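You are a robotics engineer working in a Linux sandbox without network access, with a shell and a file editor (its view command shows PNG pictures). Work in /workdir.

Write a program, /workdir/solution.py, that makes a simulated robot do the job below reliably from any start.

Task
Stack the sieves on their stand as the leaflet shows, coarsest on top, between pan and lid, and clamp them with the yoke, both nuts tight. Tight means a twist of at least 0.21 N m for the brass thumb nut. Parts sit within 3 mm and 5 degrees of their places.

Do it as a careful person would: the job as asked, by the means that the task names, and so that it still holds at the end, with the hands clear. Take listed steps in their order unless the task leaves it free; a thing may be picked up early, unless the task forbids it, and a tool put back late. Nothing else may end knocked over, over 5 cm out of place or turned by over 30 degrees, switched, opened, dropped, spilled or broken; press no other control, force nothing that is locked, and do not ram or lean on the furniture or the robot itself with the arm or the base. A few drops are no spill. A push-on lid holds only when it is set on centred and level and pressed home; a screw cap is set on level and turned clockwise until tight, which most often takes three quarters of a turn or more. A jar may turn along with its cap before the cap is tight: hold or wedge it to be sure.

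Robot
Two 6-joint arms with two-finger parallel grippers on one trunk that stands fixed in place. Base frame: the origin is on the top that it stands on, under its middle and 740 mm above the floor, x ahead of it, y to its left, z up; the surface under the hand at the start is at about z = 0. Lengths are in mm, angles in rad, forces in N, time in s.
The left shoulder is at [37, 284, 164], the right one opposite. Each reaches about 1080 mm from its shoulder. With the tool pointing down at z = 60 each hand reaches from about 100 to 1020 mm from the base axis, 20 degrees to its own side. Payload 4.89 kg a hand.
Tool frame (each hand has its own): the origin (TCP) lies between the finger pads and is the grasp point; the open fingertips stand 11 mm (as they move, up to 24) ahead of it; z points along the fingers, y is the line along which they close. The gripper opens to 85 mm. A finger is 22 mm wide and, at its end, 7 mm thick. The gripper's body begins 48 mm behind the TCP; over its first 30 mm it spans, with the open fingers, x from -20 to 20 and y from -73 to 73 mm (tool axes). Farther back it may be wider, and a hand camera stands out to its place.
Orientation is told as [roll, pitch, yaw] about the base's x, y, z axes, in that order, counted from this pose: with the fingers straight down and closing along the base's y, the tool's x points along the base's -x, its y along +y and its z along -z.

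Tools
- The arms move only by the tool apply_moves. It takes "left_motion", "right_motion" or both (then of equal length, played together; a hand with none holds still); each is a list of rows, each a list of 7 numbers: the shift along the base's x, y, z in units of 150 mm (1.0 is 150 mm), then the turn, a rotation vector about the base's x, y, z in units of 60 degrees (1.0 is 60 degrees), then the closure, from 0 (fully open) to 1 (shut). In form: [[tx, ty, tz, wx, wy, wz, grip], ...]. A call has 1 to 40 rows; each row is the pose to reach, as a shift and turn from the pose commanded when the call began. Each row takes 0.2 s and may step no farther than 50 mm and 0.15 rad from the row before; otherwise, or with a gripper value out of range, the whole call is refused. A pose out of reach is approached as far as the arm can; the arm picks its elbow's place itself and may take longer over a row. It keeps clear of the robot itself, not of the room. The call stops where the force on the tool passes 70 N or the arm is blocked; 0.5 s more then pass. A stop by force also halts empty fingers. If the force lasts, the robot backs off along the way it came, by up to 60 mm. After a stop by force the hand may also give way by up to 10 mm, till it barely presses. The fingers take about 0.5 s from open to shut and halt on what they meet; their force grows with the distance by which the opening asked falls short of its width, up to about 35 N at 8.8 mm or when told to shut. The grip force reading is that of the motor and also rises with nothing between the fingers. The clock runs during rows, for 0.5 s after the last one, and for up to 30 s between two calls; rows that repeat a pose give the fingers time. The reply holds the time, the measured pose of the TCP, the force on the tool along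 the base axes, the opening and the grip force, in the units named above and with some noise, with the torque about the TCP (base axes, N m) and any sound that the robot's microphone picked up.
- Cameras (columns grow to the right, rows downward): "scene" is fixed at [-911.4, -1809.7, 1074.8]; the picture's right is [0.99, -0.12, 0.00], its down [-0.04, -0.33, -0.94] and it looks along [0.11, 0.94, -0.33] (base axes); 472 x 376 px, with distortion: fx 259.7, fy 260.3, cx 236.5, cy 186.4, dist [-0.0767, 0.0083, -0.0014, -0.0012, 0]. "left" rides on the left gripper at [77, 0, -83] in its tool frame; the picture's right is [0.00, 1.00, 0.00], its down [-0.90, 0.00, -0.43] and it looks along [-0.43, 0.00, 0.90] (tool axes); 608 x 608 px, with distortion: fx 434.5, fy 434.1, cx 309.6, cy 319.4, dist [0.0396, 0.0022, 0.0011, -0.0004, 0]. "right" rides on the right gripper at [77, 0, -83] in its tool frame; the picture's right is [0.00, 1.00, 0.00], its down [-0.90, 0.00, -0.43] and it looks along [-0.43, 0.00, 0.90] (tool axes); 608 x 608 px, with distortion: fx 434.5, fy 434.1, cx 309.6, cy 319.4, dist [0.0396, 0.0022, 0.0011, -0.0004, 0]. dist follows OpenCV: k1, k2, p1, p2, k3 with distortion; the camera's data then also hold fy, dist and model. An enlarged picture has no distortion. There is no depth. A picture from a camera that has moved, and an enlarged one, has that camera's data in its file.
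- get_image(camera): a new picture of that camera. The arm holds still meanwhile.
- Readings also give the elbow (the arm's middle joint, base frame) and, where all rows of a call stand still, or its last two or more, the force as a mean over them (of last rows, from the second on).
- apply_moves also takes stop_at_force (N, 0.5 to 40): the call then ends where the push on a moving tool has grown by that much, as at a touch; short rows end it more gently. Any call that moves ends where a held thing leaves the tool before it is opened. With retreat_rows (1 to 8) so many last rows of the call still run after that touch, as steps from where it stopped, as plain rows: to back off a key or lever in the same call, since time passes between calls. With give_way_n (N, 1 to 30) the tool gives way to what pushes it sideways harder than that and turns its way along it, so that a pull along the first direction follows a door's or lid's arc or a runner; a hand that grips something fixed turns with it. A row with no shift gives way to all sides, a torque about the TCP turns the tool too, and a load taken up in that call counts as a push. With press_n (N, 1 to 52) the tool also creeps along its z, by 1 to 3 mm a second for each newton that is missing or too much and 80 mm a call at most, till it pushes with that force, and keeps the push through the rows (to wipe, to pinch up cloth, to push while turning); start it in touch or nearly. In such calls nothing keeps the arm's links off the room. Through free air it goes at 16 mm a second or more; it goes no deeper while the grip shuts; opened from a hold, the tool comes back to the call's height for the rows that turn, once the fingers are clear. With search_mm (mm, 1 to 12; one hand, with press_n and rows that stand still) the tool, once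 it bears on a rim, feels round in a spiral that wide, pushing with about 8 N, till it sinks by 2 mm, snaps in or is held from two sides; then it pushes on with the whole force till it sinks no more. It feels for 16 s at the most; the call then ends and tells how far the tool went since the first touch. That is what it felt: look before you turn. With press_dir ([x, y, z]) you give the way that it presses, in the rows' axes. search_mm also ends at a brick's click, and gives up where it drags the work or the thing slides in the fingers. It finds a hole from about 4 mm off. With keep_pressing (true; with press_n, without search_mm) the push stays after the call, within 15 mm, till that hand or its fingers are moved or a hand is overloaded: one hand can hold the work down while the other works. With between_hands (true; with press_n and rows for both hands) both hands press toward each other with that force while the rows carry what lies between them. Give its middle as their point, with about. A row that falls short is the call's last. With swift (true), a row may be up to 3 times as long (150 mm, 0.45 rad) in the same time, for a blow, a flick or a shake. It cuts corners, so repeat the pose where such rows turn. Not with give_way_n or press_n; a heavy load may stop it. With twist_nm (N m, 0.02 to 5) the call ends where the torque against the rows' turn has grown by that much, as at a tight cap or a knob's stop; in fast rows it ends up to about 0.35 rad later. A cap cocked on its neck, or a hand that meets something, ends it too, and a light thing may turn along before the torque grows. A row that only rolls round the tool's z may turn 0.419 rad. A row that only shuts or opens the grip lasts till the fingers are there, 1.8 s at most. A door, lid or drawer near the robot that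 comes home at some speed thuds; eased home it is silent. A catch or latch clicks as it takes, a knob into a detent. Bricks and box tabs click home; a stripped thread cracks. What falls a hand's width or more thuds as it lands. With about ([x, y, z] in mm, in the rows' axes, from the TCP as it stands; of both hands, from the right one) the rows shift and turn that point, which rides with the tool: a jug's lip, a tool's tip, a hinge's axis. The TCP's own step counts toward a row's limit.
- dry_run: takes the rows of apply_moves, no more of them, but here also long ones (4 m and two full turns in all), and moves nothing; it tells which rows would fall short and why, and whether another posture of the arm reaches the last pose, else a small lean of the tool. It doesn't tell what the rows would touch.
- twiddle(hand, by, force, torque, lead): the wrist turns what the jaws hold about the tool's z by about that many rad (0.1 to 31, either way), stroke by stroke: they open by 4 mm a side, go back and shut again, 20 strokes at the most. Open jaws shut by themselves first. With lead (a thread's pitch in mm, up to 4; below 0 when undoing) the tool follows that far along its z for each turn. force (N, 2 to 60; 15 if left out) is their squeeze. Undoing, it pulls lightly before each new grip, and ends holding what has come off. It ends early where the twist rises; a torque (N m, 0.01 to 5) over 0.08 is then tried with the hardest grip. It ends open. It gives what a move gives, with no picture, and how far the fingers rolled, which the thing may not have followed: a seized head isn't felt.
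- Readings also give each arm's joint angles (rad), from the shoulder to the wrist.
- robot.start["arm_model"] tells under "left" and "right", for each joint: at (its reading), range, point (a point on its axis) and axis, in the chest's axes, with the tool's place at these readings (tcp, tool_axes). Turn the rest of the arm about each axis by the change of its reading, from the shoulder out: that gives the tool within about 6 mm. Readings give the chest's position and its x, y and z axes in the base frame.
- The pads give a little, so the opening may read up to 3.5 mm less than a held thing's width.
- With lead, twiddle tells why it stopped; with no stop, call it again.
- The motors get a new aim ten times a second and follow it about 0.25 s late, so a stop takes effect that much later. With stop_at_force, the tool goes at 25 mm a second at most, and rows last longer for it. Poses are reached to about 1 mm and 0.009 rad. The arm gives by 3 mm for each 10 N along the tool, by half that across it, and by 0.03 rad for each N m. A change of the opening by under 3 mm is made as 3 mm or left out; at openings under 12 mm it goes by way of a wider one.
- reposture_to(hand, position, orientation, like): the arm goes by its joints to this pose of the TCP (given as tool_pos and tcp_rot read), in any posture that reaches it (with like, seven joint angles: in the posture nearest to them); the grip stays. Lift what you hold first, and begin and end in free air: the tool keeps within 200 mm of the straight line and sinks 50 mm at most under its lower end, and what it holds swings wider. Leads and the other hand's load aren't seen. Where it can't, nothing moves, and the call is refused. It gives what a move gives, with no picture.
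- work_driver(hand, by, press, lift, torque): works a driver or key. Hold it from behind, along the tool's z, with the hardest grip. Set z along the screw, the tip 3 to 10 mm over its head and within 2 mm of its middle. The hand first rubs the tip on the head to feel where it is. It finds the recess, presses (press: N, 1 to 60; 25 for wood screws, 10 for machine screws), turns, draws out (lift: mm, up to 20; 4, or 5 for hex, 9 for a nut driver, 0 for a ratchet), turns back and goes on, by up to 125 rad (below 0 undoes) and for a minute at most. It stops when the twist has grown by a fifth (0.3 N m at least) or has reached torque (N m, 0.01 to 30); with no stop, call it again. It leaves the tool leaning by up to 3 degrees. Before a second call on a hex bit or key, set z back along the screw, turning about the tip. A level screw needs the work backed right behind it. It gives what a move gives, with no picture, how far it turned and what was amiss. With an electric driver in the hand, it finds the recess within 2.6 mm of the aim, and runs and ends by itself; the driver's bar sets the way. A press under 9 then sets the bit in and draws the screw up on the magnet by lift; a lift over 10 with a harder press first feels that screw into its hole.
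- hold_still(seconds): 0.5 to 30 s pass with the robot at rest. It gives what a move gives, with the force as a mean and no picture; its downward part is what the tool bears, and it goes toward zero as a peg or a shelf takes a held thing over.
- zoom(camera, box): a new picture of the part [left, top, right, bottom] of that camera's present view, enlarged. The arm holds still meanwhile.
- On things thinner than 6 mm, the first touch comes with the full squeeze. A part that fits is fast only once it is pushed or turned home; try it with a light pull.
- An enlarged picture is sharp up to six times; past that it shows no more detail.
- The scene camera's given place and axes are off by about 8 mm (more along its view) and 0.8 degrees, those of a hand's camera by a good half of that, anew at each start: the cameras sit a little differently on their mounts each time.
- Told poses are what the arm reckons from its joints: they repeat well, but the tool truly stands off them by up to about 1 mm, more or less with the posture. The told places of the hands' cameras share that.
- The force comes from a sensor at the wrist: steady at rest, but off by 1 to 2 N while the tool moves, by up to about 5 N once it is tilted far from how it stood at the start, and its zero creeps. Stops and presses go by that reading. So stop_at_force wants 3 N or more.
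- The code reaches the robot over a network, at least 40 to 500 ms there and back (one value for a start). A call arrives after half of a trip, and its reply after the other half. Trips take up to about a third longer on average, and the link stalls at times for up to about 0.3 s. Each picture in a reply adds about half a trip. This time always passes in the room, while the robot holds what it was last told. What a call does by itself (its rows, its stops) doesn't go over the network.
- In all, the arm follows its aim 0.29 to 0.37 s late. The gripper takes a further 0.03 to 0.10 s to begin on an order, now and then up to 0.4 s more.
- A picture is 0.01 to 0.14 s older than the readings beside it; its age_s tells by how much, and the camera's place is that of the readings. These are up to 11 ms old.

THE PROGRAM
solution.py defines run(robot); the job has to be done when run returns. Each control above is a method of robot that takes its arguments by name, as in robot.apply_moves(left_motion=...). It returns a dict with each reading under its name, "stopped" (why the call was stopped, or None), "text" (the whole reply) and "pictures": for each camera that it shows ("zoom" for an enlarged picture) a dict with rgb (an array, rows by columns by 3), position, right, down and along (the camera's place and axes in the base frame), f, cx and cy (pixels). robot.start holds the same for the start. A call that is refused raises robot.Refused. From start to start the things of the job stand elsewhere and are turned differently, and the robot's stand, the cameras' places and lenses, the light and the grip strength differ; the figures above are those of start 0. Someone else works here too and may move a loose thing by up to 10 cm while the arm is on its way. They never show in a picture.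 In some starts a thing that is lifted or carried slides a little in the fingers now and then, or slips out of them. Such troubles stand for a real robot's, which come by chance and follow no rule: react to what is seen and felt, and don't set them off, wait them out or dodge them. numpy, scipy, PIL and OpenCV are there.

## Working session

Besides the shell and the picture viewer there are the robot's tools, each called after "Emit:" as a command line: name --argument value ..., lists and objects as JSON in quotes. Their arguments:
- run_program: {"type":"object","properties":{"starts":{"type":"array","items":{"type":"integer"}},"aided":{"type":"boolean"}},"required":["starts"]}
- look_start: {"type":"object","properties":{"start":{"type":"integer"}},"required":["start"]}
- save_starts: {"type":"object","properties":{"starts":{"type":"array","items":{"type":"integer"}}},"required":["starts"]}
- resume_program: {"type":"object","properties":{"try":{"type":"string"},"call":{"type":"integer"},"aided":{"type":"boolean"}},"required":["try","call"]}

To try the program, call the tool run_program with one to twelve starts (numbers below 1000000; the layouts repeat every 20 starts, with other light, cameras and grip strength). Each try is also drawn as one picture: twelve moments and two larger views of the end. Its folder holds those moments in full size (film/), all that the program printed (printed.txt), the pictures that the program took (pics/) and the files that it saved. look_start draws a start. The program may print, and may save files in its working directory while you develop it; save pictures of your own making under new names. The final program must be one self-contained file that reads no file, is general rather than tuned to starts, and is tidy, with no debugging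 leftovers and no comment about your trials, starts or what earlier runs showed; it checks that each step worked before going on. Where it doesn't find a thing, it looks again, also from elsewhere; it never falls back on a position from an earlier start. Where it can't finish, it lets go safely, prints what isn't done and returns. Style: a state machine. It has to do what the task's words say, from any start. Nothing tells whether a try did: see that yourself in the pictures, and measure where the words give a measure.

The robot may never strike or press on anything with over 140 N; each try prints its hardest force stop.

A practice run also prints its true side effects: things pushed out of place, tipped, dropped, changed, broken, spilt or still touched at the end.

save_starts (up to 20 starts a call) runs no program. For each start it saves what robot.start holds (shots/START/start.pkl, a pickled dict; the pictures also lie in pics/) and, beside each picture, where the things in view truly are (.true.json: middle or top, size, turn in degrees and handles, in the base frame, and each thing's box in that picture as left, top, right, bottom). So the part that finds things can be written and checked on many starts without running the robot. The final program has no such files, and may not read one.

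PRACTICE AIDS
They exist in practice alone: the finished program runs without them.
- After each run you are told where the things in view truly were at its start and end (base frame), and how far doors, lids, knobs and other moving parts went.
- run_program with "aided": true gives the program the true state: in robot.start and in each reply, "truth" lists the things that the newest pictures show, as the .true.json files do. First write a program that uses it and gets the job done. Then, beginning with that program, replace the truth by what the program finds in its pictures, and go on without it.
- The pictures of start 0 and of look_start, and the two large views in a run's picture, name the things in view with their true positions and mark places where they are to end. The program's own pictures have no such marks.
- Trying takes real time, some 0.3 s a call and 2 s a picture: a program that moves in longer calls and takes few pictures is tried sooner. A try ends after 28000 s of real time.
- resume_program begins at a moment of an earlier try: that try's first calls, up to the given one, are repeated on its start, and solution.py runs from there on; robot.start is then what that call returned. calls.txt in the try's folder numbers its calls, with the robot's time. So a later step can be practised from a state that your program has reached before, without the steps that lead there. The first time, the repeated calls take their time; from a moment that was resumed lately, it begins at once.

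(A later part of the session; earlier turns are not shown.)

```bash
cd /workdir && cat src/a_geom.py src/b_view.py src/c_fit.py
```

```text
"""Stacks the pan, the sieves and the lid on the sieve stand and clamps them with the yoke and its two nuts.

Lengths are in mm and angles in rad. A part's own frame has its origin in the middle of its underside, z up;
x points at a sieve's label, along the yoke, and out of the stand's front.
"""
from dataclasses import dataclass
from itertools import islice, product
from operator import itemgetter

import cv2
import numpy as np
from scipy.ndimage import gaussian_filter1d
from scipy.optimize import least_squares
from scipy.spatial.distance import cdist
from scipy.spatial.transform import Rotation

rad = np.radians
UP = np.array([0.0, 0.0, 1.0])


# ---------------------------------------------------------------- geometry

def turn(vector):
    return cv2.Rodrigues(np.asarray(vector, float))[0]


def rotvec(matrix):
    return Rotation.from_matrix(matrix).as_rotvec()


def wrap(angle):
    return (angle + np.pi) % (2 * np.pi) - np.pi


def heading(angle):
    return np.array([np.cos(angle), np.sin(angle), 0.0])


def apart(a, b):
    """The distance between points as seen from above."""
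    return np.linalg.norm((a - b)[..., :2], axis=-1)


def ring_points(radius, z, count=24):
    return np.array([radius * heading(a) + z * UP for a in np.linspace(0, 2 * np.pi, count, endpoint=False)])


class Pose:
    """A place p and axes R (as columns)."""

    def __init__(self, p=(0, 0, 0), R=None):
        self.p = np.array(p, float)
        self.R = np.eye(3) if R is None else R

    @staticmethod
    def level(p, yaw=0.0):
        return Pose(p, turn(yaw * UP))

    def __matmul__(self, other):
        return Pose(self(other.p), self.R @ other.R)

    def __call__(self, points):
        return np.asarray(points) @ self.R.T + self.p

    def inverse(self):
        return Pose(-self.p @ self.R, self.R.T)

    def shifted(self, by):
        return Pose(self.p + by, self.R)

    def nudged(self, step):
        """Shifted by step[:3] and turned about its origin by step[3:], both along its own axes."""
        return self @ Pose(step[:3], turn(step[3:]))

    @property
    def yaw(self):
        return np.arctan2(self.R[1, 0] - self.R[0, 1], self.R[0, 0] + self.R[1, 1])

    @property
    def tilt(self):
        return np.arccos(np.clip(self.R[2, 2], -1, 1))


def angle_between(a, b):
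    """How far one pose is turned from the other."""
    return np.arccos(np.clip((np.trace(a.R.T @ b.R) - 1) / 2, -1, 1))


FINGERS_DOWN = np.diag([-1.0, 1.0, -1.0])


def fingertip(width):
    """How far the fingertips stand ahead of the TCP at this opening."""
    return 11 + 57.15 * (np.sqrt(1 - (width / 114.3 - 0.1028) ** 2) - 0.767)


def finger_boxes(width):
    """Boxes (low corner, high corner; tool frame) round both fingers and their links."""
    tip, half = fingertip(width), width / 2
    one = [((-11, half, tip - 10), (11, half + 8, tip)),
           ((-11, half, tip - 40), (11, half + 16, tip - 10)),
           ((-20, half, tip - 72), (20, half + 24, tip - 38)),
           ((-20, half, -78), (20, min(half + 62, 75), tip - 52))]
    other = [((lo[0], -hi[1], lo[2]), (hi[0], -lo[1], hi[2])) for lo, hi in one]
    return np.array(one + other, float)


def corners(box):
    return np.array([[x, y, z] for x in box[:, 0] for y in box[:, 1] for z in box[:, 2]])


# ---------------------------------------------------------------- pictures

class View:
    """One picture of a hand camera: undistorted, white-balanced, and with the camera's mount error allowed for."""

    def __init__(self, picture, tool, width, mount):
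        self.focal = picture["f"]
        self.lens = np.array([[self.focal, 0, picture["cx"]],
                              [0, picture.get("fy", self.focal), picture["cy"]],
                              [0, 0, 1]])
        rgb = picture["rgb"].astype(np.float32) + 1
        light = rgb.mean(2, keepdims=True)
        grey = np.median((rgb / light)[::4, ::4].reshape(-1, 3), 0) * np.median(light)
        self.image, self.white = rgb / grey, 256 / grey
        self.clear = np.zeros(rgb.shape[:2], np.uint8)
        self.clear[4:-4, 4:-4] = 1
        if "dist" in picture:
            maps = cv2.initUndistortRectifyMap(self.lens, np.array(picture["dist"], float), None, self.lens,
                                               self.clear.shape[::-1], cv2.CV_32FC1)
            self.image = cv2.remap(self.image, *maps, cv2.INTER_CUBIC, borderMode=cv2.BORDER_REPLICATE)
            self.clear &= cv2.remap(self.clear, *maps, cv2.INTER_NEAREST)
        u, _, vt = np.linalg.svd(np.array([picture["right"], picture["down"], picture["along"]], float).T)
        self.told = Pose(picture["position"], u @ vt)
        self.camera = self.told.nudged(mount)
        self.filtered = {}
        for box in finger_boxes(width):
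            self.hide(tool(corners(box)))

    def project(self, points):
        matrix = self.camera.R @ self.lens.T
        rays = points.reshape(-1, 3) @ matrix - self.camera.p @ matrix
        return (rays[:, :2] / np.maximum(rays[:, 2:], 5.0)).reshape(points.shape[:-1] + (2,))

    def within(self, points):
        """Which of these points fall inside the picture."""
        pixels = self.project(points)
        return ((pixels > 0) & (pixels < self.clear.shape[::-1])).all(-1)

    def hide(self, points):
        """Leaves what lies behind the convex hull of these points out of all measurements."""
        hull = cv2.convexHull(np.clip(self.project(points), -20000, 20000).astype(np.int32))
        cv2.fillConvexPoly(self.clear, hull, 0)
        cv2.polylines(self.clear, [hull], True, 0, 8)
        self.filtered = {}

    def mend_glare(self, brass):
        """If a reflection has burnt out these points on brass, paints the burnt-out parts of the picture yellow."""
        if (self.colours(brass)[:, 2] > 0.68 * self.white[2]).mean() > 0.3:
            burnt = (self.image > 0.85 * self.white)[..., :2].all(2)
            self.image[burnt, 2] = np.minimum(self.image[burnt, 2], 0.55 * self.white[2])
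            self.filtered = {}

    def mesh(self, radius):
        """How much the picture looks like a mesh with openings of up to this radius in pixels, from 0 to 1."""
        def morph(image, kind, size):
            return cv2.morphologyEx(image, kind, cv2.getStructuringElement(cv2.MORPH_ELLIPSE, (2 * size + 1,) * 2))

        grey = cv2.GaussianBlur(np.log(np.maximum(self.image.mean(2), 0.02)), (0, 0), max(0.5, radius / 8))
        wires = morph(grey, cv2.MORPH_CLOSE, radius)
        ripple = morph(wires - morph(grey, cv2.MORPH_OPEN, radius), cv2.MORPH_OPEN, 2 * radius)
        return np.minimum(ripple / 0.15, 1)

    def colours(self, points, blur=0.7, gap=0):
        """The colours at these points (grey of middle brightness is 1, 1, 1); NaN where they can't be seen.

        With a gap (mm), the blue channel tells instead where there is a mesh with openings that wide.
        """
        radius = gap and max(1, round(gap / 2 / self.pixel_size(points.reshape(-1, 3)[0])))
        if (blur, radius) not in self.filtered:
            image = np.dstack([self.image[..., :2], self.mesh(radius)]) if gap else self.image
            image = cv2.GaussianBlur(image, (0, 0), blur)
            image[self.clear == 0] = np.nan
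            self.filtered[blur, radius] = image
        count = points.size // 3
        pixels = np.zeros((count // 1024 + 1, 1024, 2), np.float32)
        pixels.reshape(-1, 2)[:count] = self.project(points.reshape(-1, 3))
        values = cv2.remap(self.filtered[blur, radius], pixels, None, cv2.INTER_LINEAR, borderMode=cv2.BORDER_REPLICATE)
        return values.reshape(-1, 3)[:count].reshape(points.shape)

    def shade(self, points, blur=0.7):
        """Hue (degrees), saturation and brightness of what is seen at these points; NaN if most are hidden."""
        colours = self.colours(points, blur)
        colours = colours[np.isfinite(colours[:, 0])]
        if len(colours) < len(points) / 3:
            return np.nan, np.nan, np.nan
        colour = np.median(colours, 0)
        across = colour @ np.exp(1j * rad([0, 120, 240])) / 1.5
        return np.degrees(np.angle(across)), abs(across) / colour.mean(), colour.mean()

    def pixel_size(self, point):
        return np.linalg.norm(point - self.camera.p) / self.focal


# ---------------------------------------------------------------- outlines and their fit to pictures

class Outline:
    """Samples of a thing's upright walls. A wall that faces the camera is bounded by its foot, any other by its top.

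    A top or foot of NaN is no edge; a foot of None is the top again. tint weighs red, green and blue so that the sum
    rises from the background to the thing, and reverse tells how much an edge of the opposite sense still counts.
    gap is the width of the openings in a mesh that the outline borders on (see View.colours).
    """

    def __init__(self, rows):
        self.rows = rows
        self.xy, self.normal, self.top, self.foot = rows[:, :2], rows[:, 2:5], rows[:, 5], rows[:, 6]
        self.tint, self.reverse, self.gap = rows[:, 7:10], rows[:, 10], rows[:, 11].max()

    def __add__(self, other):
        return Outline(np.vstack([self.rows, other.rows]))

    @staticmethod
    def walls(xy, normal, top, foot, tint, reverse=0.0, gap=0.0):
        rest = [0, top, top if foot is None else foot, *tint, reverse, gap]
        return Outline(np.hstack([xy, normal, np.tile(rest, (len(xy), 1))]))

    @staticmethod
    def circle(radius, *edge, at=(0, 0), count=72, **kind):
        """A negative radius makes a bore."""
        out = ring_points(1, 0, count)[:, :2]
        return Outline.walls(at + abs(radius) * out, np.sign(radius) * out, *edge, **kind)

    @staticmethod
    def rectangle(size, *edge):
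        xy, normal = [], []
        for out in np.array([[1, 0], [-1, 0], [0, 1], [0, -1]]):
            side = np.abs(out[::-1])
            length = side @ size - 8
            for along in np.linspace(-length / 2, length / 2, int(length / 4) + 2):
                xy.append(out * size / 2 + along * side)
                normal.append(out)
        return Outline.walls(np.array(xy), np.array(normal), *edge)

    def edge(self, eye):
        """The boundary as seen from eye, and which samples have one; in the thing's frame, for one eye or many."""
        facing = eye[..., :2] @ self.normal[:, :2].T > (self.xy * self.normal[:, :2]).sum(1)
        z = np.where(facing, self.foot, self.top)
        points = np.concatenate([np.broadcast_to(self.xy, z.shape + (2,)), np.nan_to_num(z)[..., None]], -1)
        return points, np.isfinite(z)


def scan(view, outline, R, places, step):
    """How well the outline, turned by R, agrees with the picture at each of these places (1 at best)."""
    scores = []
    out = outline.normal @ R.T * step * 0.7
    pixel = view.pixel_size(places.mean(0))
    filters = max(0.7, round(0.7 * step / pixel) / 2), outline.gap
    for chunk in np.array_split(places, len(places) // 500 + 1):
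        points, valid = outline.edge((view.camera.p - chunk) @ R)
        points = (points.reshape(-1, 3) @ R.T).reshape(points.shape) + chunk[:, None]
        inside, outside = view.colours(points - out, *filters), view.colours(points + out, *filters)
        rise = np.einsum("pnc,nc->pn", inside - outside, outline.tint)
        seen = valid & np.isfinite(rise)
        vote = np.tanh(np.nan_to_num(rise) / 2)
        vote = np.where(vote < 0, vote * (0.5 - 2 * outline.reverse), vote) * seen
        scores.append(vote.sum(1) / np.maximum(seen.sum(1), 0.45 * valid.sum(1) + 1))
    return np.concatenate(scores)


def grid(centre, reach, step):
    xs, ys = (np.arange(-(r // step), r // step + 1) * step for r in np.broadcast_to(reach, 2))
    return centre + np.stack(np.meshgrid(xs, ys, [0.0]), -1).reshape(-1, 3)


def best_places(view, outline, places, step, count):
    """The best few of these places for a round outline, each well apart from the others."""
    places = places[view.within(places)]
    if len(places):
        scores = scan(view, Outline(outline.rows[::3]), np.eye(3), places, step)
        for _ in range(count):
            if scores.max() > 0.15:
                best = places[scores.argmax()]
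                yield best
                scores[np.linalg.norm(places - best, axis=1) < 6 * step] = 0


def best_yaw(view, outline, place):
    yaws = rad(np.arange(90, 270, 4))
    return max(yaws, key=lambda yaw: scan(view, outline, turn(yaw * UP), place[None], 5)[0])


def match_edges(view, outline, pose, reach):
    """Looks for the edge within reach of each sample.

    Returns the samples (thing's frame), the pixels found for them, the edge's normals in the picture,
    and how many samples were in sight.
    """
    points, valid = outline.edge(pose.inverse()(view.camera.p))
    pixel = view.pixel_size(pose(points.mean(0)))
    step = max(pixel / 3, reach / 20)
    offsets = np.arange(-round(reach / step) - 5, round(reach / step) + 6) * step
    along = np.cross(UP, outline.normal)
    lines = points + offsets[:, None, None] * outline.normal
    colours = np.mean([view.colours(pose(lines + k * pixel * along), gap=outline.gap) for k in (-1, 0, 1)], 0)
    rise = ((colours[:-4] - colours[4:]) * outline.tint).sum(-1)
    rise = np.maximum(rise, -outline.reverse * rise)
    offsets = offsets[2:-2]
    seen = valid & np.isfinite(rise[len(rise) // 2])
    rise = gaussian_filter1d(rise, 1.0, axis=0, radius=2)
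    peaks = (rise[1:-1] >= rise[:-2]) & (rise[1:-1] > rise[2:]) & (rise[1:-1] > 0.3)
    merit = np.where(peaks, rise[1:-1], 0) * np.exp(-0.5 * (offsets[1:-1, None] / reach) ** 2)
    found = np.flatnonzero(seen & (merit.max(0) > 0))
    best = merit.argmax(0)[found] + 1
    before, peak, after = (rise[best + k, found] for k in (-1, 0, 1))
    offset = offsets[best] + step * 0.5 * (before - after) / np.minimum(before - 2 * peak + after, -1e-9)
    hits = points[found] + offset[:, None] * outline.normal[found]
    pixels = view.project(pose(hits))
    tangent = view.project(pose(hits + 0.2 * along[found])) - pixels
    normals = np.stack([tangent[:, 1], -tangent[:, 0]], 1) / np.linalg.norm(tangent, axis=1)[:, None]
    return points[found], pixels, normals, seen.sum()


def fit(view, outline, pose, slack, reach, pivot=None):
    """Pulls the outline onto the picture's edges.

    slack is how far the pose may well be off along and about the axes of pivot (its own, if none is given).
    Returns the pose and the share of the samples in sight that lie on an edge.
    """
    pivot = pivot or pose
    spread = np.diag(slack)[:, np.flatnonzero(slack)]
    unit = np.eye(spread.shape[1])
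    pixel = view.pixel_size(pose.p)

    def posed(x):
        return pivot.nudged(spread @ x) @ pivot.inverse() @ pose

    x = np.zeros(len(unit))
    for now in np.maximum([reach, reach / 2, reach / 4, 0], 1.5 * pixel):
        points, pixels, normals, in_sight = match_edges(view, outline, posed(x), now)
        if len(points) < 8:
            return pose, 0.0
        errors, *moved = (((view.project(posed(at)(points)) - pixels) * normals).sum(1)
                          for at in (x, *(x + 0.01 * unit)))
        slopes = (np.array(moved) - errors).T / 0.01
        step = np.zeros(len(unit))
        for _ in range(6):
            weighted = slopes.T / (1 + ((errors + slopes @ step) * pixel / (0.35 * now)) ** 2)
            step = -np.linalg.solve(weighted @ slopes + unit, weighted @ errors + x)
        x = x + step
    agreeing = (np.abs(errors + slopes @ step) < 0.6 + (0.15 + 0.05 * outline.gap) / pixel).sum()
    return posed(x), agreeing / max(in_sight, 0.3 * np.isfinite(outline.rows[:, 5:7]).mean(1).sum())


def best_of(view, outline, R, places, step):
    """The best score at any of these places, and that pose."""
    scores = scan(view, outline, R, places, step)
    return scores.max(), Pose(places[scores.argmax()], R)


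def home_in(view, outline, pose, reach, step):
    """The pose shifted sideways, by up to reach, to where the outline agrees best with the picture."""
    for reach, step in ((reach, step), (1.7 * step, step / 3)):
        _, pose = best_of(view, outline, pose.R, grid(pose.p, reach, step), step)
    return pose
```

```bash
cd /workdir && cat src/d_parts.py src/e_sight.py
```

```text
# ---------------------------------------------------------------- the things of the job

def tint(hue, gain):
    """Weights of red, green and blue that pick out this hue (degrees) from any grey."""
    return gain * np.cos(rad(hue - np.array([0, 120, 240]))) / 1.5


LIGHT = np.full(3, 5.0)
STEEL_ON_TEAL = np.array([12.0, 0.0, 0.0])

RIM, BORE, WALL_HEIGHT, PITCH = 53.0, 50.5, 35.0, 27.0
LABEL_HALF_ANGLE = 25
BASE_SIZE, BASE_TOP, RING_TOP = np.array([139.4, 199.4]), 23.0, 28.4
ROD_SPAN, ROD_TOP, THREAD_PITCH = 72.0, 225.0, 1.25
TIPPED = rad(40)        # a nut that is tilted more than this doesn't fall back on its collar
RODS = np.array([[0, ROD_SPAN, 0], [0, -ROD_SPAN, 0]])

BASE = Outline.rectangle(BASE_SIZE, 21.0, 5.5, tint(183, 40))
RING = Outline.circle(57, RING_TOP, None, STEEL_ON_TEAL) + Outline.circle(-51, RING_TOP, None, STEEL_ON_TEAL)
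ROD_FACE = Outline.circle(3, 0, None, 4 * LIGHT, 0.9, count=48)
ROD_TIP = ROD_FACE + Outline.circle(4, -1, None, 4 * LIGHT, 0.7, count=48)
ROD_ON_BASE = Outline.circle(4, -1, None, -tint(183, 30))


class Part:
    """A loose thing of the job; seat is its place in the stand's frame, pose where it was last seen."""

    labelled = False
    tipped = False      # whether it has to be turned over first
    on_rods = False     # whether it is slipped over the rods
    agreement = 0.5     # share of its outline that has to show
    grain = 4.0         # step of the search for it
    look_from = 80.0    # how far to its side the camera is put
    rest = 4.0          # height of its underside on the tray
    entry = 8.0         # how far above its landing it begins to enter
    play = 9.0          # how far it can slide across the pads
    creep = 1.3         # how far it may seem to shift in a firm grip
    thread = 0.0        # how far above its seat it lands
    spins = rad(np.arange(0, 360, 12))

    def __init__(self, name, hue, seat, outline):
        self.name, self.hue, self.seat, self.outline = name, hue, seat, outline
        self.mark = outline
        self.pose = None
        self.drift = np.zeros(3)    # how far it sits beside its seat, once it is there
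        self.tries, self.grips_tried = 0, []
        self.on_thread = False

    def hull(self):
        return np.vstack([ring_points(self.radius, z, 32) for z in np.linspace(0, self.height, 4)])

    def has_colour(self, view, pose):
        hue, saturation, _ = view.shade(pose(self.skin))
        if self.hue is None:
            return saturation < 0.075
        return saturation > 0.07 and -rad(14) < wrap(rad(hue - self.hue)) < rad(18)

    def grips(self):
        """Poses of the tool in the part's frame, each with its cost."""
        for yaw, lean, cost in self.leans:
            R = turn(rad(yaw) * UP) @ FINGERS_DOWN @ turn([0, rad(lean), 0])
            tips = np.array([[x, 0, fingertip(self.width)] for x in (-11, 11)]) @ R.T
            pinch = R @ [-lean / 10, 0, 17]
            yield Pose(self.pinch - [pinch[0], pinch[1], tips[:, 2].min()], R), cost


class Dish(Part):
    """The pan or a sieve, pinched by its wall."""

    radius, height, top, width, opening = RIM, WALL_HEIGHT, WALL_HEIGHT, 4.0, 20.0
    play, creep = 1.5, 2.0
    pinch = np.array([51.3, 0, 17.0])
    leans = [(yaw, lean, cost) for yaw in (90, -90) for lean, cost in ((0, 0), (15, 6))]
    skin = ring_points(51.8, WALL_HEIGHT - 1)

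    def rim_brightness(self, view, pose):
        """How bright the rim is against the floor."""
        return view.shade(pose(self.skin))[2] / view.shade(pose(ring_points(20, 10)), 3)[2]

    def has_coarse_mesh(self, view, pose):
        floor = pose(grid([0, 0, 10], 18, 3.3))
        smooth = view.colours(floor, max(2, round(2 / view.pixel_size(pose.p))))
        ripple = np.abs(view.colours(floor).sum(1) / smooth.sum(1) - 1)
        return (ripple > 0.05).sum() > 0.4 * np.isfinite(ripple).sum()


class Pan(Dish):
    agreement = 0.42

    def __init__(self, seat):
        outer, inner = (Outline.circle(radius, WALL_HEIGHT, None, LIGHT, 0.5) for radius in (RIM, -BORE))
        super().__init__("pan", None, seat, outer + inner + Outline.circle(RIM, np.nan, 8.0, LIGHT, 1.0))
        self.mark = outer + inner

    def has_colour(self, view, pose):
        bare_floor = view.shade(pose(ring_points(20, 10)))[1] < 0.06 and not self.has_coarse_mesh(view, pose)
        return super().has_colour(view, pose) and bare_floor and self.rim_brightness(view, pose) > 0.83


class Sieve(Dish):
    labelled, look_from = True, 140.0

    def __init__(self, name, hue, seat):
        super().__init__(name, hue, seat, Outline.circle(RIM, WALL_HEIGHT, 8.0, tint(hue, 18))
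                         + Outline.circle(-BORE, WALL_HEIGHT, 10.0, tint(hue, 18)))


class BlackSieve(Dish):
    """Its wall hardly stands out from a grey tray, so it is known by its mesh and the sheen on its rim."""

    labelled, look_from = True, 140.0
    agreement, creep = 0.3, 3.5

    def __init__(self, seat):
        mesh = Outline.circle(-BORE, WALL_HEIGHT, 10.0, [0, 0, -8], gap=3.0)
        outer, inner = (Outline.circle(radius, np.nan, WALL_HEIGHT, [22, 22, 0]) for radius in (RIM, -BORE))
        super().__init__("black sieve", None, seat, mesh + outer + inner)
        self.mark = outer + inner + Outline.circle(-44, 22, 12, -2 * LIGHT)

    def has_colour(self, view, pose):
        near = view.pixel_size(pose.p) < 0.8
        return super().has_colour(view, pose) and (
            self.has_coarse_mesh(view, pose) if near else self.rim_brightness(view, pose) < 0.92)


class Lid(Part):
    radius, height, top, width, opening = RIM, 37.0, 11.0, 18.0, 43.0
    agreement = 0.62
    pinch = np.array([0, 0, 15.5])
    leans = [(0, 0, 0), (0, 15, 6)]
    skin = ring_points(40, 11)

    def __init__(self, seat):
        disc, knob = Outline.circle(52.6, 11, None, LIGHT, 0.6), Outline.circle(9, 35, 11, -LIGHT, count=36)
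        super().__init__("lid", None, seat, disc + knob)

    def has_colour(self, view, pose):
        dark_knob = view.shade(pose(ring_points(4, 37)))[2] < 0.85 * view.shade(pose(self.skin))[2]
        return super().has_colour(view, pose) and dark_knob

    def hull(self):
        return np.vstack([ring_points(RIM, z, 32) for z in (0, 11)] + [ring_points(9, z, 8) for z in (24, 37)])


class Yoke(Part):
    radius, height, top, width, opening = 92.0, 12.0, 12.0, 36.0, 50.0
    on_rods = True
    rest, entry = 11.0, 29.0
    spins = [0, np.pi]
    pinch = np.array([0, 0, 1.2])
    leans = [(0, lean, abs(lean - 25) / 5) for lean in (0, 12, 25, 33, 40, 46)]
    skin = np.array([[x, y, 12.0] for x in (-85, -55, -35, -18, 18, 35, 55, 85) for y in (-11, 11)])

    def __init__(self, seat):
        orange = tint(24, 14)
        bore = Outline.circle(-10.3, 12, None, orange, count=32)
        holes = [Outline.circle(-4.55, 12, None, orange, at=(x, 0), count=32) for x in (-ROD_SPAN, ROD_SPAN)]
        super().__init__("yoke", 24, seat, sum(holes, bore + Outline.rectangle(np.array([180.0, 36.0]), 12, 0, orange)))
        self.mark = bore

    def hull(self):
        return np.array([[x, y, z] for x in range(-90, 91, 10) for y in (-18, 18) for z in (0, 12)], float)


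class Nut(Part):
    """A knurled head on a narrow collar. Once dropped, it may lean on both, lie on its side or stand on its head."""

    radius, height, top, width, opening = 14.0, 16.0, 16.0, 27.7, 43.0
    on_rods, look_from = True, 150.0
    grain, entry, thread = 2.5, 9.7, 7.3
    pinch = np.array([0, 0, 7.5])
    leans = [(0, 0, 0), (0, 12, 6), (0, 22, 10), (0, 35, 16), (0, 50, 22)]
    skin = ring_points(8.7, 16)
    head = np.vstack([ring_points(13.9, 6), ring_points(13.9, 16)])
    collar = np.vstack([ring_points(7.6, 0), ring_points(7.6, 6)])
    middle = 11 * UP    # of the head

    def __init__(self, name, seat):
        brass = tint(108, 30)       # tells brass from the orange yoke as well as from grey
        face = Outline.circle(13.0, 16, np.nan, brass, count=48) + Outline.circle(-4.33, 16, None, brass, count=32)
        super().__init__(name, 43, seat, face + Outline.circle(13.6, np.nan, 6.2, brass, count=48))

    @property
    def tipped(self):
        return self.pose.tilt > TIPPED

    def hull(self):
        return np.vstack([self.head, self.collar])

    def tipped_grip(self, tilt, lean, yaw):
        """The tool's pose in the frame of the nut that lies tilted so, with the fingers well clear of the floor."""
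        lie = self.lying(np.zeros(3), 0, tilt)
        R = turn(yaw * UP) @ FINGERS_DOWN @ turn([0, lean, 0])
        drop = min(lie(self.middle)[2] - 1.5, 6.5)      # from the head's middle down to the fingers' lower corner
        deep = max(3.5, (drop - 11 * np.sin(abs(lean))) / np.cos(lean))
        across = (drop - deep * np.cos(lean)) / np.sin(lean) - 11 * np.sign(lean) if lean else 0
        return lie.inverse() @ Pose(lie(self.middle) - R @ [across, 0, fingertip(self.width) - deep], R)

    def lying(self, point, yaw, tilt):
        """The nut at rest with its head over this point of the floor, tipped by tilt toward yaw."""
        R = turn(yaw * UP) @ turn([0, tilt, 0])
        return Pose(point - R @ self.middle * [1, 1, 0] - (self.hull() @ R[2]).min() * UP, R)


def make_parts():
    """The parts in the leaflet's order: the sieves go from 0.09 mm (blue) up to 2 mm (black), labels to the front."""
    levels = [Pose([0, 0, BASE_TOP + i * PITCH]) for i in range(7)]
    yoke = Pose.level(levels[6].p + 11 * UP, np.pi / 2)
    return [Pan(levels[0]), Sieve("blue sieve", 221, levels[1]), Sieve("green sieve", 127, levels[2]),
            Sieve("yellow sieve", 45, levels[3]), Sieve("red sieve", 2, levels[4]), BlackSieve(levels[5]),
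            Lid(levels[6]), Yoke(yoke),
            Nut("first nut", Pose(yoke.p + 12 * UP + RODS[0])), Nut("second nut", Pose(yoke.p + 12 * UP + RODS[1]))]


# ---------------------------------------------------------------- finding things in pictures

WORK_AREA = np.array([370.0, 0.0, 0.0]), (260, 620)     # middle and reach of the table in front of the robot
# How a nut can lie: its tilt, the step of the search for its yaw (degrees), and how unlikely that is.
NUT_LIES = [(0, 360, 0), (43, 7.5, 0.01), (90, 7.5, 0.01), (180, 360, 0.01),
            (65, 15, 0.04), (115, 15, 0.04), (140, 15, 0.04), (160, 15, 0.04)]
score, share_of = itemgetter(0), itemgetter(1)


def sight_stand(view):
    """The stand with its ring in sight anywhere in the picture, or None."""
    for place in best_places(view, RING, grid(*WORK_AREA, 5), 5, 6):
        pose = sight_base(view, Pose.level(place, best_yaw(view, BASE, place)), 10)
        if pose:
            return pose
    return None


def sight_base(view, near, reach):
    """The stand by its teal base, within reach of near; or None."""
    pose, share = fit(view, BASE, home_in(view, BASE, near, reach, 3) if reach else near, [5, 5, 0, 0, 0, 0.1], 4)
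    return pose if share > 0.4 else None


def sight_rod(view, mark, near, reach):
    """The middle of the rod's tip within reach of near, or None. Unlike its thread, the tip is evenly bright."""
    places = grid(near, reach, 0.6)
    face = view.colours(places[:, None] + ring_points(1.8, 0, 12)).mean(-1)
    places = places[face.std(1) < 0.05 * face.mean(1)]
    if not len(places):
        return None
    rough = best_of(view, mark, np.eye(3), places, 0.6)[1]
    pose, share = fit(view, mark + ROD_FACE, home_in(view, mark, rough, 0, 0.6), [1, 1, 0, 0, 0, 0], 0.3)
    return pose.p if share > 0.3 else None


def likely_poses(view, part, places):
    """Rough poses, at these places, of things with the part's shape and colour."""
    for place in best_places(view, part.mark, places, part.grain, 8):
        pose = Pose.level(place, best_yaw(view, part.outline, place) if isinstance(part, Yoke) else 0.0)
        pose = home_in(view, part.outline, pose, 3 * part.grain, 2.5)
        if part.has_colour(view, pose):
            yield pose


def sight_part(view, part, near, reach):
    """The part within reach of the point near, or None."""
    lie = isinstance(part, Nut) and sight_lie(view, part, near)
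    if lie and lie.tilt > TIPPED:
        return lie
    found = [(0, None)]
    for rough in likely_poses(view, part, grid(near, reach, part.grain)):
        pose, share = measure(view, part, rough)
        if share > part.agreement and part.has_colour(view, pose):
            found.append((share, pose))
    return max(found, key=score)[1]


def measure(view, part, near):
    """The part's pose, taken as level unless it plainly isn't, and its share of agreeing samples."""
    spin = 0.1 * isinstance(part, Yoke)
    large = np.linalg.norm(near.p - view.camera.p) < 14 * part.radius
    level, level_share = fit(view, part.outline, Pose.level(near.p, near.yaw), [3, 3, 5 * large, 0, 0, spin], 2.5)
    if not large or level_share > 0.85:
        return level, level_share
    ray = level(part.top * UP) - view.camera.p
    farther = [level.shifted(ray * drop / -ray[2]) for drop in (-8, 8, 16, 24) if level.p[2] - drop > -6]
    for pose, share in [fit(view, part.outline, pose, [3, 3, 5, 0, 0, spin], 2.5) for pose in farther]:
        if share > 1.1 * level_share:
            level, level_share = pose, share
    top = Pose(part.top * UP)
    leans = [lean * heading(a) for lean in rad([7, 14, 22]) for a in rad(np.arange(0, 360, 45))]
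    guesses = [best_of(view, part.outline, pose.R, grid(pose.p, 6, 3), 3)
               for pose in ((level @ top).nudged([0, 0, 0, *lean]) @ top.inverse() for lean in leans)]
    starts = [near] + [pose for _, pose in sorted(guesses, key=score)[-3:]]
    fits = [fit(view, part.outline, pose, [3, 3, 5, 0.1, 0.1, spin], 4) for pose in starts]
    tilted, tilted_share = max(fits, key=share_of)
    if tilted.tilt > rad(2.5) and tilted_share > 1.2 * level_share:
        return tilted, tilted_share
    return level, level_share


def sight_again(view, part):
    """The part from close by, where it was last seen; or None."""
    if part.tipped:
        patch = brass_patch(view, part.pose(part.middle))
        agreement, pose = match_nut(view, part, patch, part.pose) if patch.any() else (0, None)
        shows = agreement > 0.8
    else:
        pose, share = measure(view, part, home_in(view, part.outline, part.pose, 8, 2))
        shows = share > 0.8 * part.agreement
    return pose if shows and apart(pose.p, part.pose.p) < 7 else None


def fit_sideways(view, part, near):
    """The part's pose and its share of agreeing samples, given that it is at most shifted a little from near."""
    slack = [2, 2, 0, 0, 0, 0.02 * isinstance(part, Yoke)]
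    return fit(view, part.outline, home_in(view, part.outline, near, 2, 1), slack, 1.5)


def sight_held(view, part, tool, held):
    """The part's pose in the tool's frame, or None. It counts as still at held unless it has plainly slid or swung."""
    pads, expected = tool @ Pose([0, 0, 16]), tool @ held
    slides = np.array([[x, 0, z] for x in np.arange(-part.play, part.play + 1, 1.5)
                       for z in np.arange(-4.5, 12.1, 1.5)])
    guesses = []
    for swing in rad(np.arange(-15, 16, 5)):
        pose = pads.nudged([0, 0, 0, 0, swing, 0]) @ pads.inverse() @ expected
        value, pose = best_of(view, part.outline, pose.R, pose.p + slides @ tool.R.T, 1.8)
        guesses.append((value - 0.2 * abs(swing), pose))
    across, spin = min(part.play, 2), 0.02 * isinstance(part, Yoke)
    swung, swung_share = fit(view, part.outline, max(guesses, key=score)[1], [across, 0.5, 3, 0, 0.1, spin], 2.5, pads)
    slid, slid_share = fit(view, part.outline, Pose(swung.p, expected.R), [across, 0.5, 3, 0, 0, spin], 2, pads)
    still, still_share = fit_sideways(view, part, expected)
    plainly_swung = np.arccos(min(1, swung.R[:, 2] @ expected.R[:, 2])) > rad(1.5)
    share, pose = max((still_share * (1.4 if np.linalg.norm(still.p - expected.p) < part.creep else 0.8), still),
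                      (slid_share, slid), (swung_share / 1.15 * plainly_swung, swung), key=score)
    return tool.inverse() @ pose if share > 0.6 * part.agreement else None


def brass_patch(view, point):
    """The mask of the brass patch that lies nearest to point in the picture, with its holes filled."""
    image = cv2.GaussianBlur(view.image, (0, 0), 1.0)
    across = image @ np.exp(1j * rad([0, 120, 240])) / 1.5 / image.mean(2)
    brass = (np.abs(across) > 0.1) & (np.abs(np.angle(across) - rad(43)) < rad(13))
    contours = cv2.findContours(np.uint8(brass) & view.clear, cv2.RETR_EXTERNAL, cv2.CHAIN_APPROX_NONE)[0]
    contours = [contour for contour in contours if cv2.contourArea(contour) * view.pixel_size(point) ** 2 > 150]
    pixel = view.project(point).tolist()
    nearest = sorted(contours, key=lambda contour: -cv2.pointPolygonTest(contour, pixel, True))[:1]
    return cv2.drawContours(np.zeros_like(view.clear), nearest, -1, 1, cv2.FILLED)


def centroid(mask):
    moments = cv2.moments(mask)
    return np.array([moments["m10"], moments["m01"]]) / max(moments["m00"], 1)


def match_nut(view, nut, patch, pose):
    """Brings the nut's silhouette onto the patch; returns how well it and the dark bore agree there, and the pose."""
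    for _ in range(3):
        shape = np.zeros_like(patch)
        for piece in (nut.head, nut.collar):
            cv2.fillConvexPoly(shape, cv2.convexHull(np.round(view.project(pose(piece))).astype(np.int32)), 1)
        slopes = view.project(pose.p + np.eye(3)[:2]) - view.project(pose.p)
        across = np.linalg.solve(slopes.T, centroid(patch) - centroid(shape))
        away = (pose(nut.middle) - view.camera.p) * np.clip(np.sqrt(shape.sum() / patch.sum()) - 1, -0.03, 0.03)
        pose = pose.shifted(away + [*across, 0])
    lowest, ray = pose(nut.hull())[:, 2].min(), pose(nut.middle) - view.camera.p
    if lowest < 17:     # it lies on the table or on a tray, which tells its distance better than its size does
        pose = pose.shifted(ray * (3 - lowest) / ray[2])
    end = nut.height * (pose.inverse()(view.camera.p)[2] > 0)
    bore, face = (np.nan_to_num(view.colours(pose(ring_points(r, end))) @ tint(nut.hue, 1)).mean() for r in (3.4, 5.3))
    return (shape & patch).sum() / (shape | patch).sum() + 0.15 * (1 - bore / max(face, bore, 1e-3)), pose


def sight_lie(view, nut, near):
    """The nut near this point of the floor, whichever way up it lies; or None."""
    patch = brass_patch(view, near + nut.middle)
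    if not patch.any():
        return None
    found = []
    for tilt, yaw_step, doubt in NUT_LIES:
        for yaw in np.arange(0, 360, yaw_step):
            agreement, pose = match_nut(view, nut, patch, nut.lying(near, rad(yaw), rad(tilt)))
            found.append((agreement - doubt, pose))
    agreement, pose = max(found, key=score)
    return pose if agreement > 0.89 else None


def sight_nut_height(view, nut, seat):
    """How far the nut on its rod stands above seat, or None."""
    heights = np.arange(-3, 18, 0.7)
    rough = heights[scan(view, nut.outline, np.eye(3), seat + heights[:, None] * UP, 1.2).argmax()]
    pose, share = fit(view, nut.outline, Pose(seat + rough * UP), [0.05, 1, 2, 0, 0, 0], 1.5,
                      Pose.level(seat + rough * UP, np.arctan2(*(view.camera.p - seat)[1::-1])))
    return pose.p[2] - seat[2] if share > 0.35 else None


def sight_label(view, pose):
    """The sieve's pose with x turned to its label, or None if no end of the label shows."""
    wall = np.stack([ring_points(RIM + 0.2, z, 360) for z in np.linspace(17, 26, 7)])
    eye = pose.inverse()(view.camera.p)
    facing = (wall[0, :, :2] @ eye[:2] / RIM - RIM) / eye[2] > 0.1
    white = np.where(facing, view.colours(pose(wall)).min(-1).mean(0), np.nan)
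    best, best_score = None, 0.3
    for middle in range(360):
        inside = white[(middle + np.arange(-LABEL_HALF_ANGLE, LABEL_HALF_ANGLE + 1)) % 360]
        steps = []
        for side in (-1, 1):
            end = middle + side * LABEL_HALF_ANGLE
            label, bare = (white[(end + way * side * np.arange(1, 4)) % 360].mean() for way in (-1, 1))
            if np.isfinite(label + bare) and np.isfinite(inside).sum() > 15:
                lift = min(label, 1.5 * np.nanmedian(inside) - 0.5 * bare) - bare
                steps.append(lift / bare + 0.1 * (label - bare))
        if steps and min(steps) > 0.3 and sum(steps) > best_score:
            best, best_score = middle, sum(steps)
    return None if best is None else pose @ Pose.level([0, 0, 0], rad(best))


def solve_mount(sightings, stand):
    """The camera's mount error and the stand's pose that best explain sightings of known points of the stand.

    Each sighting is (told camera, the point as seen in the camera's frame, the point in the stand's frame, the weight
    of its distance). Also returns the largest miss.
    """
    slack = np.array([4, 4, 4, 0.006, 0.006, 0.006, 20, 20, 0.02])

    def misses(x):
        pose = Pose.level(stand.p + [x[6], x[7], 0], stand.yaw + x[8])
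        rows = []
        for told, seen, point, weight in sightings:
            due = told.nudged(x[:6]).inverse()(pose(point))
            far, due_far = np.linalg.norm(seen), np.linalg.norm(due)
            rows.append([*(seen * due_far / far - due), weight * (far - due_far)])
        return np.ravel(rows), pose

    x = least_squares(lambda x: np.r_[misses(x * slack)[0] / 0.4, x], np.zeros(9), method="lm").x * slack
    miss, pose = misses(x)
    return x[:6], pose, np.abs(miss).max()
```

```bash
cd /workdir && cat src/f_hand.py
```

```text
# ---------------------------------------------------------------- a hand

SAFE_HEIGHT = 295.0     # with the TCP this high, the hand and its load pass over the rods
WIDE_OPEN = 85.0
WRIST_RANGE = rad(163)
UPPER_ARM, FOREARM, ARM_OFFSET, WRIST_LINK, WRIST_TO_TCP, ARM_RADIUS = 425.0, 392.0, 134.0, 100.0, 242.0, 62.0
BODY_BOXES = np.array([((-20, -75, -78), (20, 75, -48)),            # gripper body
                       ((40, -24, -142), (102, 24, -58)),           # camera
                       ((-62, -35, -142), (0, 35, -70)),            # block opposite the camera
                       ((-48, -48, -300), (48, 48, -78))], float)   # wrist


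class Setback(Exception):
    """A step didn't work as meant."""


def upright(p, yaw):
    """The tool's pose at p with the fingers straight down."""
    return Pose(p, turn(yaw * UP) @ FINGERS_DOWN)


def yaw_and_lean(tool):
    attitude = Pose(R=tool.R @ FINGERS_DOWN)
    return attitude.yaw, rotvec(turn(-attitude.yaw * UP) @ attitude.R)


def raised(pose, height):
    return Pose([pose.p[0], pose.p[1], max(pose.p[2], height)], pose.R)


def clearance(tool, width, points):
    """The least gap between the hand and these points."""
    local = tool.inverse()(points[apart(points, tool.p) < 260])[:, None]
    boxes = np.vstack([finger_boxes(width), BODY_BOXES])
    gaps = np.maximum(np.maximum(boxes[:, 0] - local, local - boxes[:, 1]), 0)
    return np.sqrt(np.min((gaps ** 2).sum(-1), initial=1e4))


class Hand:
    """One arm with its gripper and camera."""

    def __init__(self, robot, name):
        self.robot, self.name = robot, name
        self.base = np.add(robot.start["arm_model"][name]["point"][0], robot.start["chest position"])
        self.side = np.sign(self.base[1])
        self.opening = WIDE_OPEN
        self.mount = np.zeros(6)    # how the camera sits off its told place
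        self.calibrated = False
        self.stand = None           # the stand's pose as this arm reckons it
        self.pose = self.width = self.stopped = None
        self.note(robot.start)
        first = self.view(robot.start["pictures"][name])
        self.eye = self.pose.inverse() @ first.told
        self.lens, self.picture_size = first.lens, len(first.image)

    def note(self, reply):
        turned = Rotation.from_euler("xyz", reply[self.name + "_tcp_rot"]).as_matrix()
        self.pose = Pose(reply[self.name + "_tool_pos"], turned @ FINGERS_DOWN)
        self.width = reply[self.name + "_width"]
        self.stopped = reply.get("stopped")
        return reply

    # ---- moving

    def bearing(self, tool):
        """The direction from the arm's base to the wrist, and their distance."""
        x, y, _ = tool([0, 0, -WRIST_TO_TCP]) - self.base
        return np.arctan2(y, x), np.hypot(x, y)

    def links(self, tool):
        """Points along the arm's middle line, ten to a link, from its base to the wrist, with the elbow up."""
        bearing, distance = self.bearing(tool)
        ahead = heading(bearing + self.side * np.arcsin(min(ARM_OFFSET / distance, 1)))
        inward = self.side * ARM_OFFSET * np.cross(ahead, UP)
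        back = np.cross(np.cross(UP, ahead), tool.R[:, 2])
        wrist = tool([0, 0, -WRIST_TO_TCP])
        knuckle = wrist + WRIST_LINK * back / np.linalg.norm(back)
        way = knuckle - inward - self.base
        span = np.linalg.norm(way)
        bend = np.arccos(np.clip((UPPER_ARM ** 2 + span ** 2 - FOREARM ** 2) / (2 * UPPER_ARM * span), -1, 1))
        elbow = self.base + turn(bend * np.cross(ahead, UP)) @ way * UPPER_ARM / span
        joints = self.base, self.base + inward, elbow + inward, elbow, knuckle - inward, knuckle, wrist
        return np.vstack([np.linspace(a, b, 10) for a, b in zip(joints, joints[1:])])

    def wrist_turn(self, tool):
        return wrap(yaw_and_lean(tool)[0] - self.bearing(tool)[0])

    def rows(self, goals, step, turn_step):
        """Rows of apply_moves, less the grip, that lead through these poses without winding the wrist past its ends."""
        def unfold(tool):
            return np.r_[tool.p, self.bearing(tool)[0] + self.wrist_turn(tool), yaw_and_lean(tool)[1]]

        rows, here, last = [], unfold(self.pose), np.zeros(3)
        for there in map(unfold, goals):
            way = there - here
            angle = abs(way[3]) + np.linalg.norm(way[4:])
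            count = int(max(np.linalg.norm(way[:3]) / step, angle / turn_step)) + 1
            for at in here + way * np.arange(1, count + 1)[:, None] / count:
                vector = rotvec(turn(at[3] * UP) @ turn(at[4:]) @ FINGERS_DOWN @ self.pose.R.T)
                long_way = vector * (1 - 2 * np.pi / max(np.linalg.norm(vector), 1e-6))
                last = min((vector, long_way), key=lambda v: np.linalg.norm(v - last))
                rows.append(np.r_[(at[:3] - self.pose.p) / 150, last / rad(60)])
            here = there
        return rows

    def motion(self, rows):
        return {self.name + "_motion": [[*map(float, row), 1 - self.opening / WIDE_OPEN] for row in rows]}

    def can_reach(self, *goals):
        return "every row is in reach" in self.robot.dry_run(**self.motion(self.rows(goals, 400, 1.2)))["text"]

    def play(self, rows, **options):
        self.note(self.robot.apply_moves(**self.motion(rows), **options))

    def move(self, goal, step=40):
        """Goes to goal through free air."""
        for _ in range(3):
            rows = self.rows([goal], step, 0.14)
            self.play(rows[:40])
            if self.stopped:
                raise Setback(f"the move was {self.stopped}")
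            if len(rows) <= 40:
                break
        if np.linalg.norm(self.pose.p - goal.p) > 8:
            raise Setback(f"the {self.name} hand fell short")

    def rise(self, step=40):
        if self.pose.p[2] < SAFE_HEIGHT - 10:
            self.move(raised(self.pose, SAFE_HEIGHT), step)

    def travel(self, goal, step=40):
        """Goes up, across and down to goal."""
        self.rise(step)
        self.move(raised(goal, SAFE_HEIGHT), step)
        if goal.p[2] < SAFE_HEIGHT:
            self.move(goal, step)

    def settle(self, goal, tolerance):
        """Moves to goal, and corrects till it is there to within tolerance sideways."""
        for _ in range(6):
            self.move(goal, 20)
            if max(apart(self.pose.p, goal.p), 45 * angle_between(self.pose, goal)) < tolerance:
                break

    def lower(self, to, force, step=3.0):
        """Goes straight down to this height, or till it touches; tells whether it did."""
        depth = self.pose.p[2] - to
        count = int(np.clip(depth / step + 1, 1, 40))
        self.play([[0, 0, -depth * i / count / 150, 0, 0, 0] for i in range(1, count + 1)], stop_at_force=force)
        return bool(self.stopped)

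    def feel_in(self):
        """Presses down and feels round till what the hand holds slips onto its rod."""
        self.play([np.zeros(6)], press_n=8, press_dir=[0, 0, -1], search_mm=4)

    def ease_in(self):
        """Presses down lightly and goes round a small circle twice, so that what the hand holds drops into its ring."""
        circle = [[*(1.2 / 150 * heading(angle)), 0, 0, 0] for angle in np.linspace(0, 4 * np.pi, 17)]
        self.play(circle + [np.zeros(6)] * 3, press_n=4, press_dir=[0, 0, -1])

    def set_opening(self, opening):
        self.opening = opening
        self.play([np.zeros(6)])

    def screw(self, by, torque):
        """Turns the nut between the fingers on; tells how far they rolled and whether the torque was reached."""
        reply = self.note(self.robot.twiddle(hand=self.name, by=float(by), force=20, torque=torque, lead=THREAD_PITCH))
        return abs(float(reply["fingers rolled"])), "rose to the torque" in (self.stopped or "")

    def park(self):
        goal = upright([self.base[0] + 340, self.base[1] + 60 * self.side, 380], 0)
        if np.linalg.norm(self.pose.p - goal.p) > 20:
            self.travel(goal)

    # ---- looking

    def camera(self, tool):
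        return tool @ self.eye.nudged(self.mount)

    def view(self, picture):
        return View(picture, self.pose, self.width, self.mount)

    def look(self):
        return self.view(self.robot.get_image(camera=self.name)["pictures"][self.name])

    def zoom(self, point, radius):
        """An enlarged picture of what lies within radius of point."""
        ray = self.lens @ self.camera(self.pose).inverse()(point)
        half = int(np.clip(1.15 * radius * self.lens[0, 0] / ray[2], 50, self.picture_size / 2 - 1))
        u, v = np.clip(ray[:2] / ray[2], half, self.picture_size - half - 1).astype(int).tolist()
        reply = self.robot.zoom(camera=self.name, box=[u - half, v - half, u + half, v + half])
        return self.view(reply["pictures"]["zoom"])

    def close_up(self, part, place):
        return self.zoom(place + part.height / 2 * UP, part.radius + 18)

    def camera_over(self, point, yaw, height):
        """The upright pose, with the TCP at this height, that puts the camera straight over point."""
        offset = self.camera(upright([0, 0, 0], yaw)).p
        return upright([point[0] - offset[0], point[1] - offset[1], height], yaw)

    def hides(self, tool, point):
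        """Whether the arm, up to its elbow, would come between the camera and point."""
        return cdist(np.linspace(self.camera(tool).p, point, 20), self.links(tool)[:30]).min() < ARM_RADIUS + 25

    def face(self, point, side, distance):
        """Puts the camera that far toward side from point, or as nearly so as the arm can; tells whether it could."""
        self.opening = WIDE_OPEN
        for near, swing, skew in ((1, 0, 0), (1, 0.4, 0), (1, -0.4, 0), (1, 0, 0.45), (1, 0, -0.45),
                                  (0.5, 0, 0), (0.2, 1.2, 0), (0.2, -1.2, 0)):
            eye = point + near * distance * heading(side + swing)
            goal = self.camera_over(eye, side + swing + skew + np.pi, SAFE_HEIGHT)
            suits = abs(self.wrist_turn(goal)) < WRIST_RANGE and not self.hides(goal, point)
            if suits and self.can_reach(raised(self.pose, SAFE_HEIGHT), goal):
                self.travel(goal)
                return True
        return False


# ---------------------------------------------------------------- choosing a grip

LEAN_TO_TAKE = rad(50)  # the hand can lean this far over a table with its camera up,
ROCK = rad(83)          # and rock this far from there till the camera is near the table


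@dataclass
class Plan:
    """How a hand takes a part and where it puts it.

    grip is the tool's pose in the part's frame turned by pick; that frame ends up at its goal turned by place.
    The goal is the part's seat, or else a spare pose on a tray.
    """

    cost: float
    hand: Hand
    grip: Pose
    pick: Pose
    place: Pose
    spare: Pose


def pose_cost(hand, tool, width, obstacles, leaflet):
    """How awkward this pose of the tool is; infinite if the hand or its arm doesn't fit there."""
    wrist, lowest = abs(hand.wrist_turn(tool)), min(tool(corners(box))[:, 2].min() for box in BODY_BOXES)
    cramped = max(0, min(262, 725 - 1.7 * tool([0, 0, -WRIST_TO_TCP])[2]) - hand.bearing(tool)[1])
    if wrist > WRIST_RANGE or lowest < 15 or cramped > 70:
        return np.inf
    links = hand.links(tool)
    gap, arm_gap = clearance(tool, width, obstacles), cdist(links, obstacles).min() - ARM_RADIUS
    leaflet_gap = min(clearance(tool, width, leaflet), cdist(links, leaflet).min() - ARM_RADIUS)
    if gap < 1.5 or arm_gap < 5:
        return np.inf
    return 60 / (min(gap, arm_gap / 2, 25) + 2) + 0.7 * wrist ** 2 + cramped / 2 + 2 * max(0, 15 - leaflet_gap)


def repeats(part, tool):
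    """The cost of trying a grip that is like earlier ones."""
    return sum(max(0, 10 - 12 * angle_between(tool, old)) for old in part.grips_tried)


def plans(hand, part, spare, obstacles, leaflet):
    """The ways for this hand to bring the part to its seat, or to the spare pose if one is given."""
    spins = [Pose.level([0, 0, 0], spin) for spin in part.spins]
    for grip, grip_cost in part.grips():
        picks, places = ([pose_cost(hand, pose @ spin @ grip, part.opening, obstacles, leaflet) for spin in spins]
                         for pose in (part.pose, spare or hand.stand @ part.seat))
        for i, spin in enumerate(spins):
            j = i if part.labelled else int(np.argmin(places))
            total = grip_cost + picks[i] + places[j]
            if total < 80:
                yield Plan(total + repeats(part, part.pose @ spin @ grip), hand, grip, spin, spins[j], spare)


def turning_plans(hand, nut, spots, obstacles, leaflet):
    """The ways for this hand to set a tipped nut down on one of these spots, rocked toward upright.

    Where the hand has no room to lean, the nut is only moved, so that it lies better for the next go.
    """
    def cost(pose, grip):
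        return pose_cost(hand, pose @ grip, nut.opening, obstacles, leaflet)

    def rocking(tilt):
        return nut.tipped_grip(tilt, LEAN_TO_TAKE * min(tilt / ROCK, 1), 0)

    def spares(tilt):
        """Ways for the nut to lie tilted so, each with the cost of going on from there."""
        poses = [nut.lying(spot, yaw, tilt) for spot in spots for yaw in nut.spins[::3]]
        return [(cost(pose, rocking(tilt)) if tilt > TIPPED else 0, pose) for pose in poses]

    tilt = nut.pose.tilt
    spins = [Pose.level([0, 0, 0], spin) for spin in (nut.spins[::2] if tilt > rad(170) else [0])]
    rocked, moved = spares(max(tilt - ROCK, 0)), spares(tilt)
    ways = [(rocking(tilt), rocked, 0, 6)]
    ways += [(nut.tipped_grip(tilt, lean, yaw), moved, 25, 2) for lean in rad([-30, 0, 25, 40]) for yaw in (0, np.pi)]
    for grip, ends, detour, variety in ways:
        picks = sorted(((cost(nut.pose @ spin, grip), spin) for spin in spins), key=score)[:2]
        places = sorted(((later + cost(spare, grip), spare) for later, spare in ends), key=score)[:variety]
        for (pick_cost, spin), (place_cost, spare) in product(picks, places):
            total = detour + pick_cost + place_cost
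            if total < 110:
                yield Plan(total + repeats(nut, nut.pose @ spin @ grip), hand, grip, spin, Pose(), spare)
```

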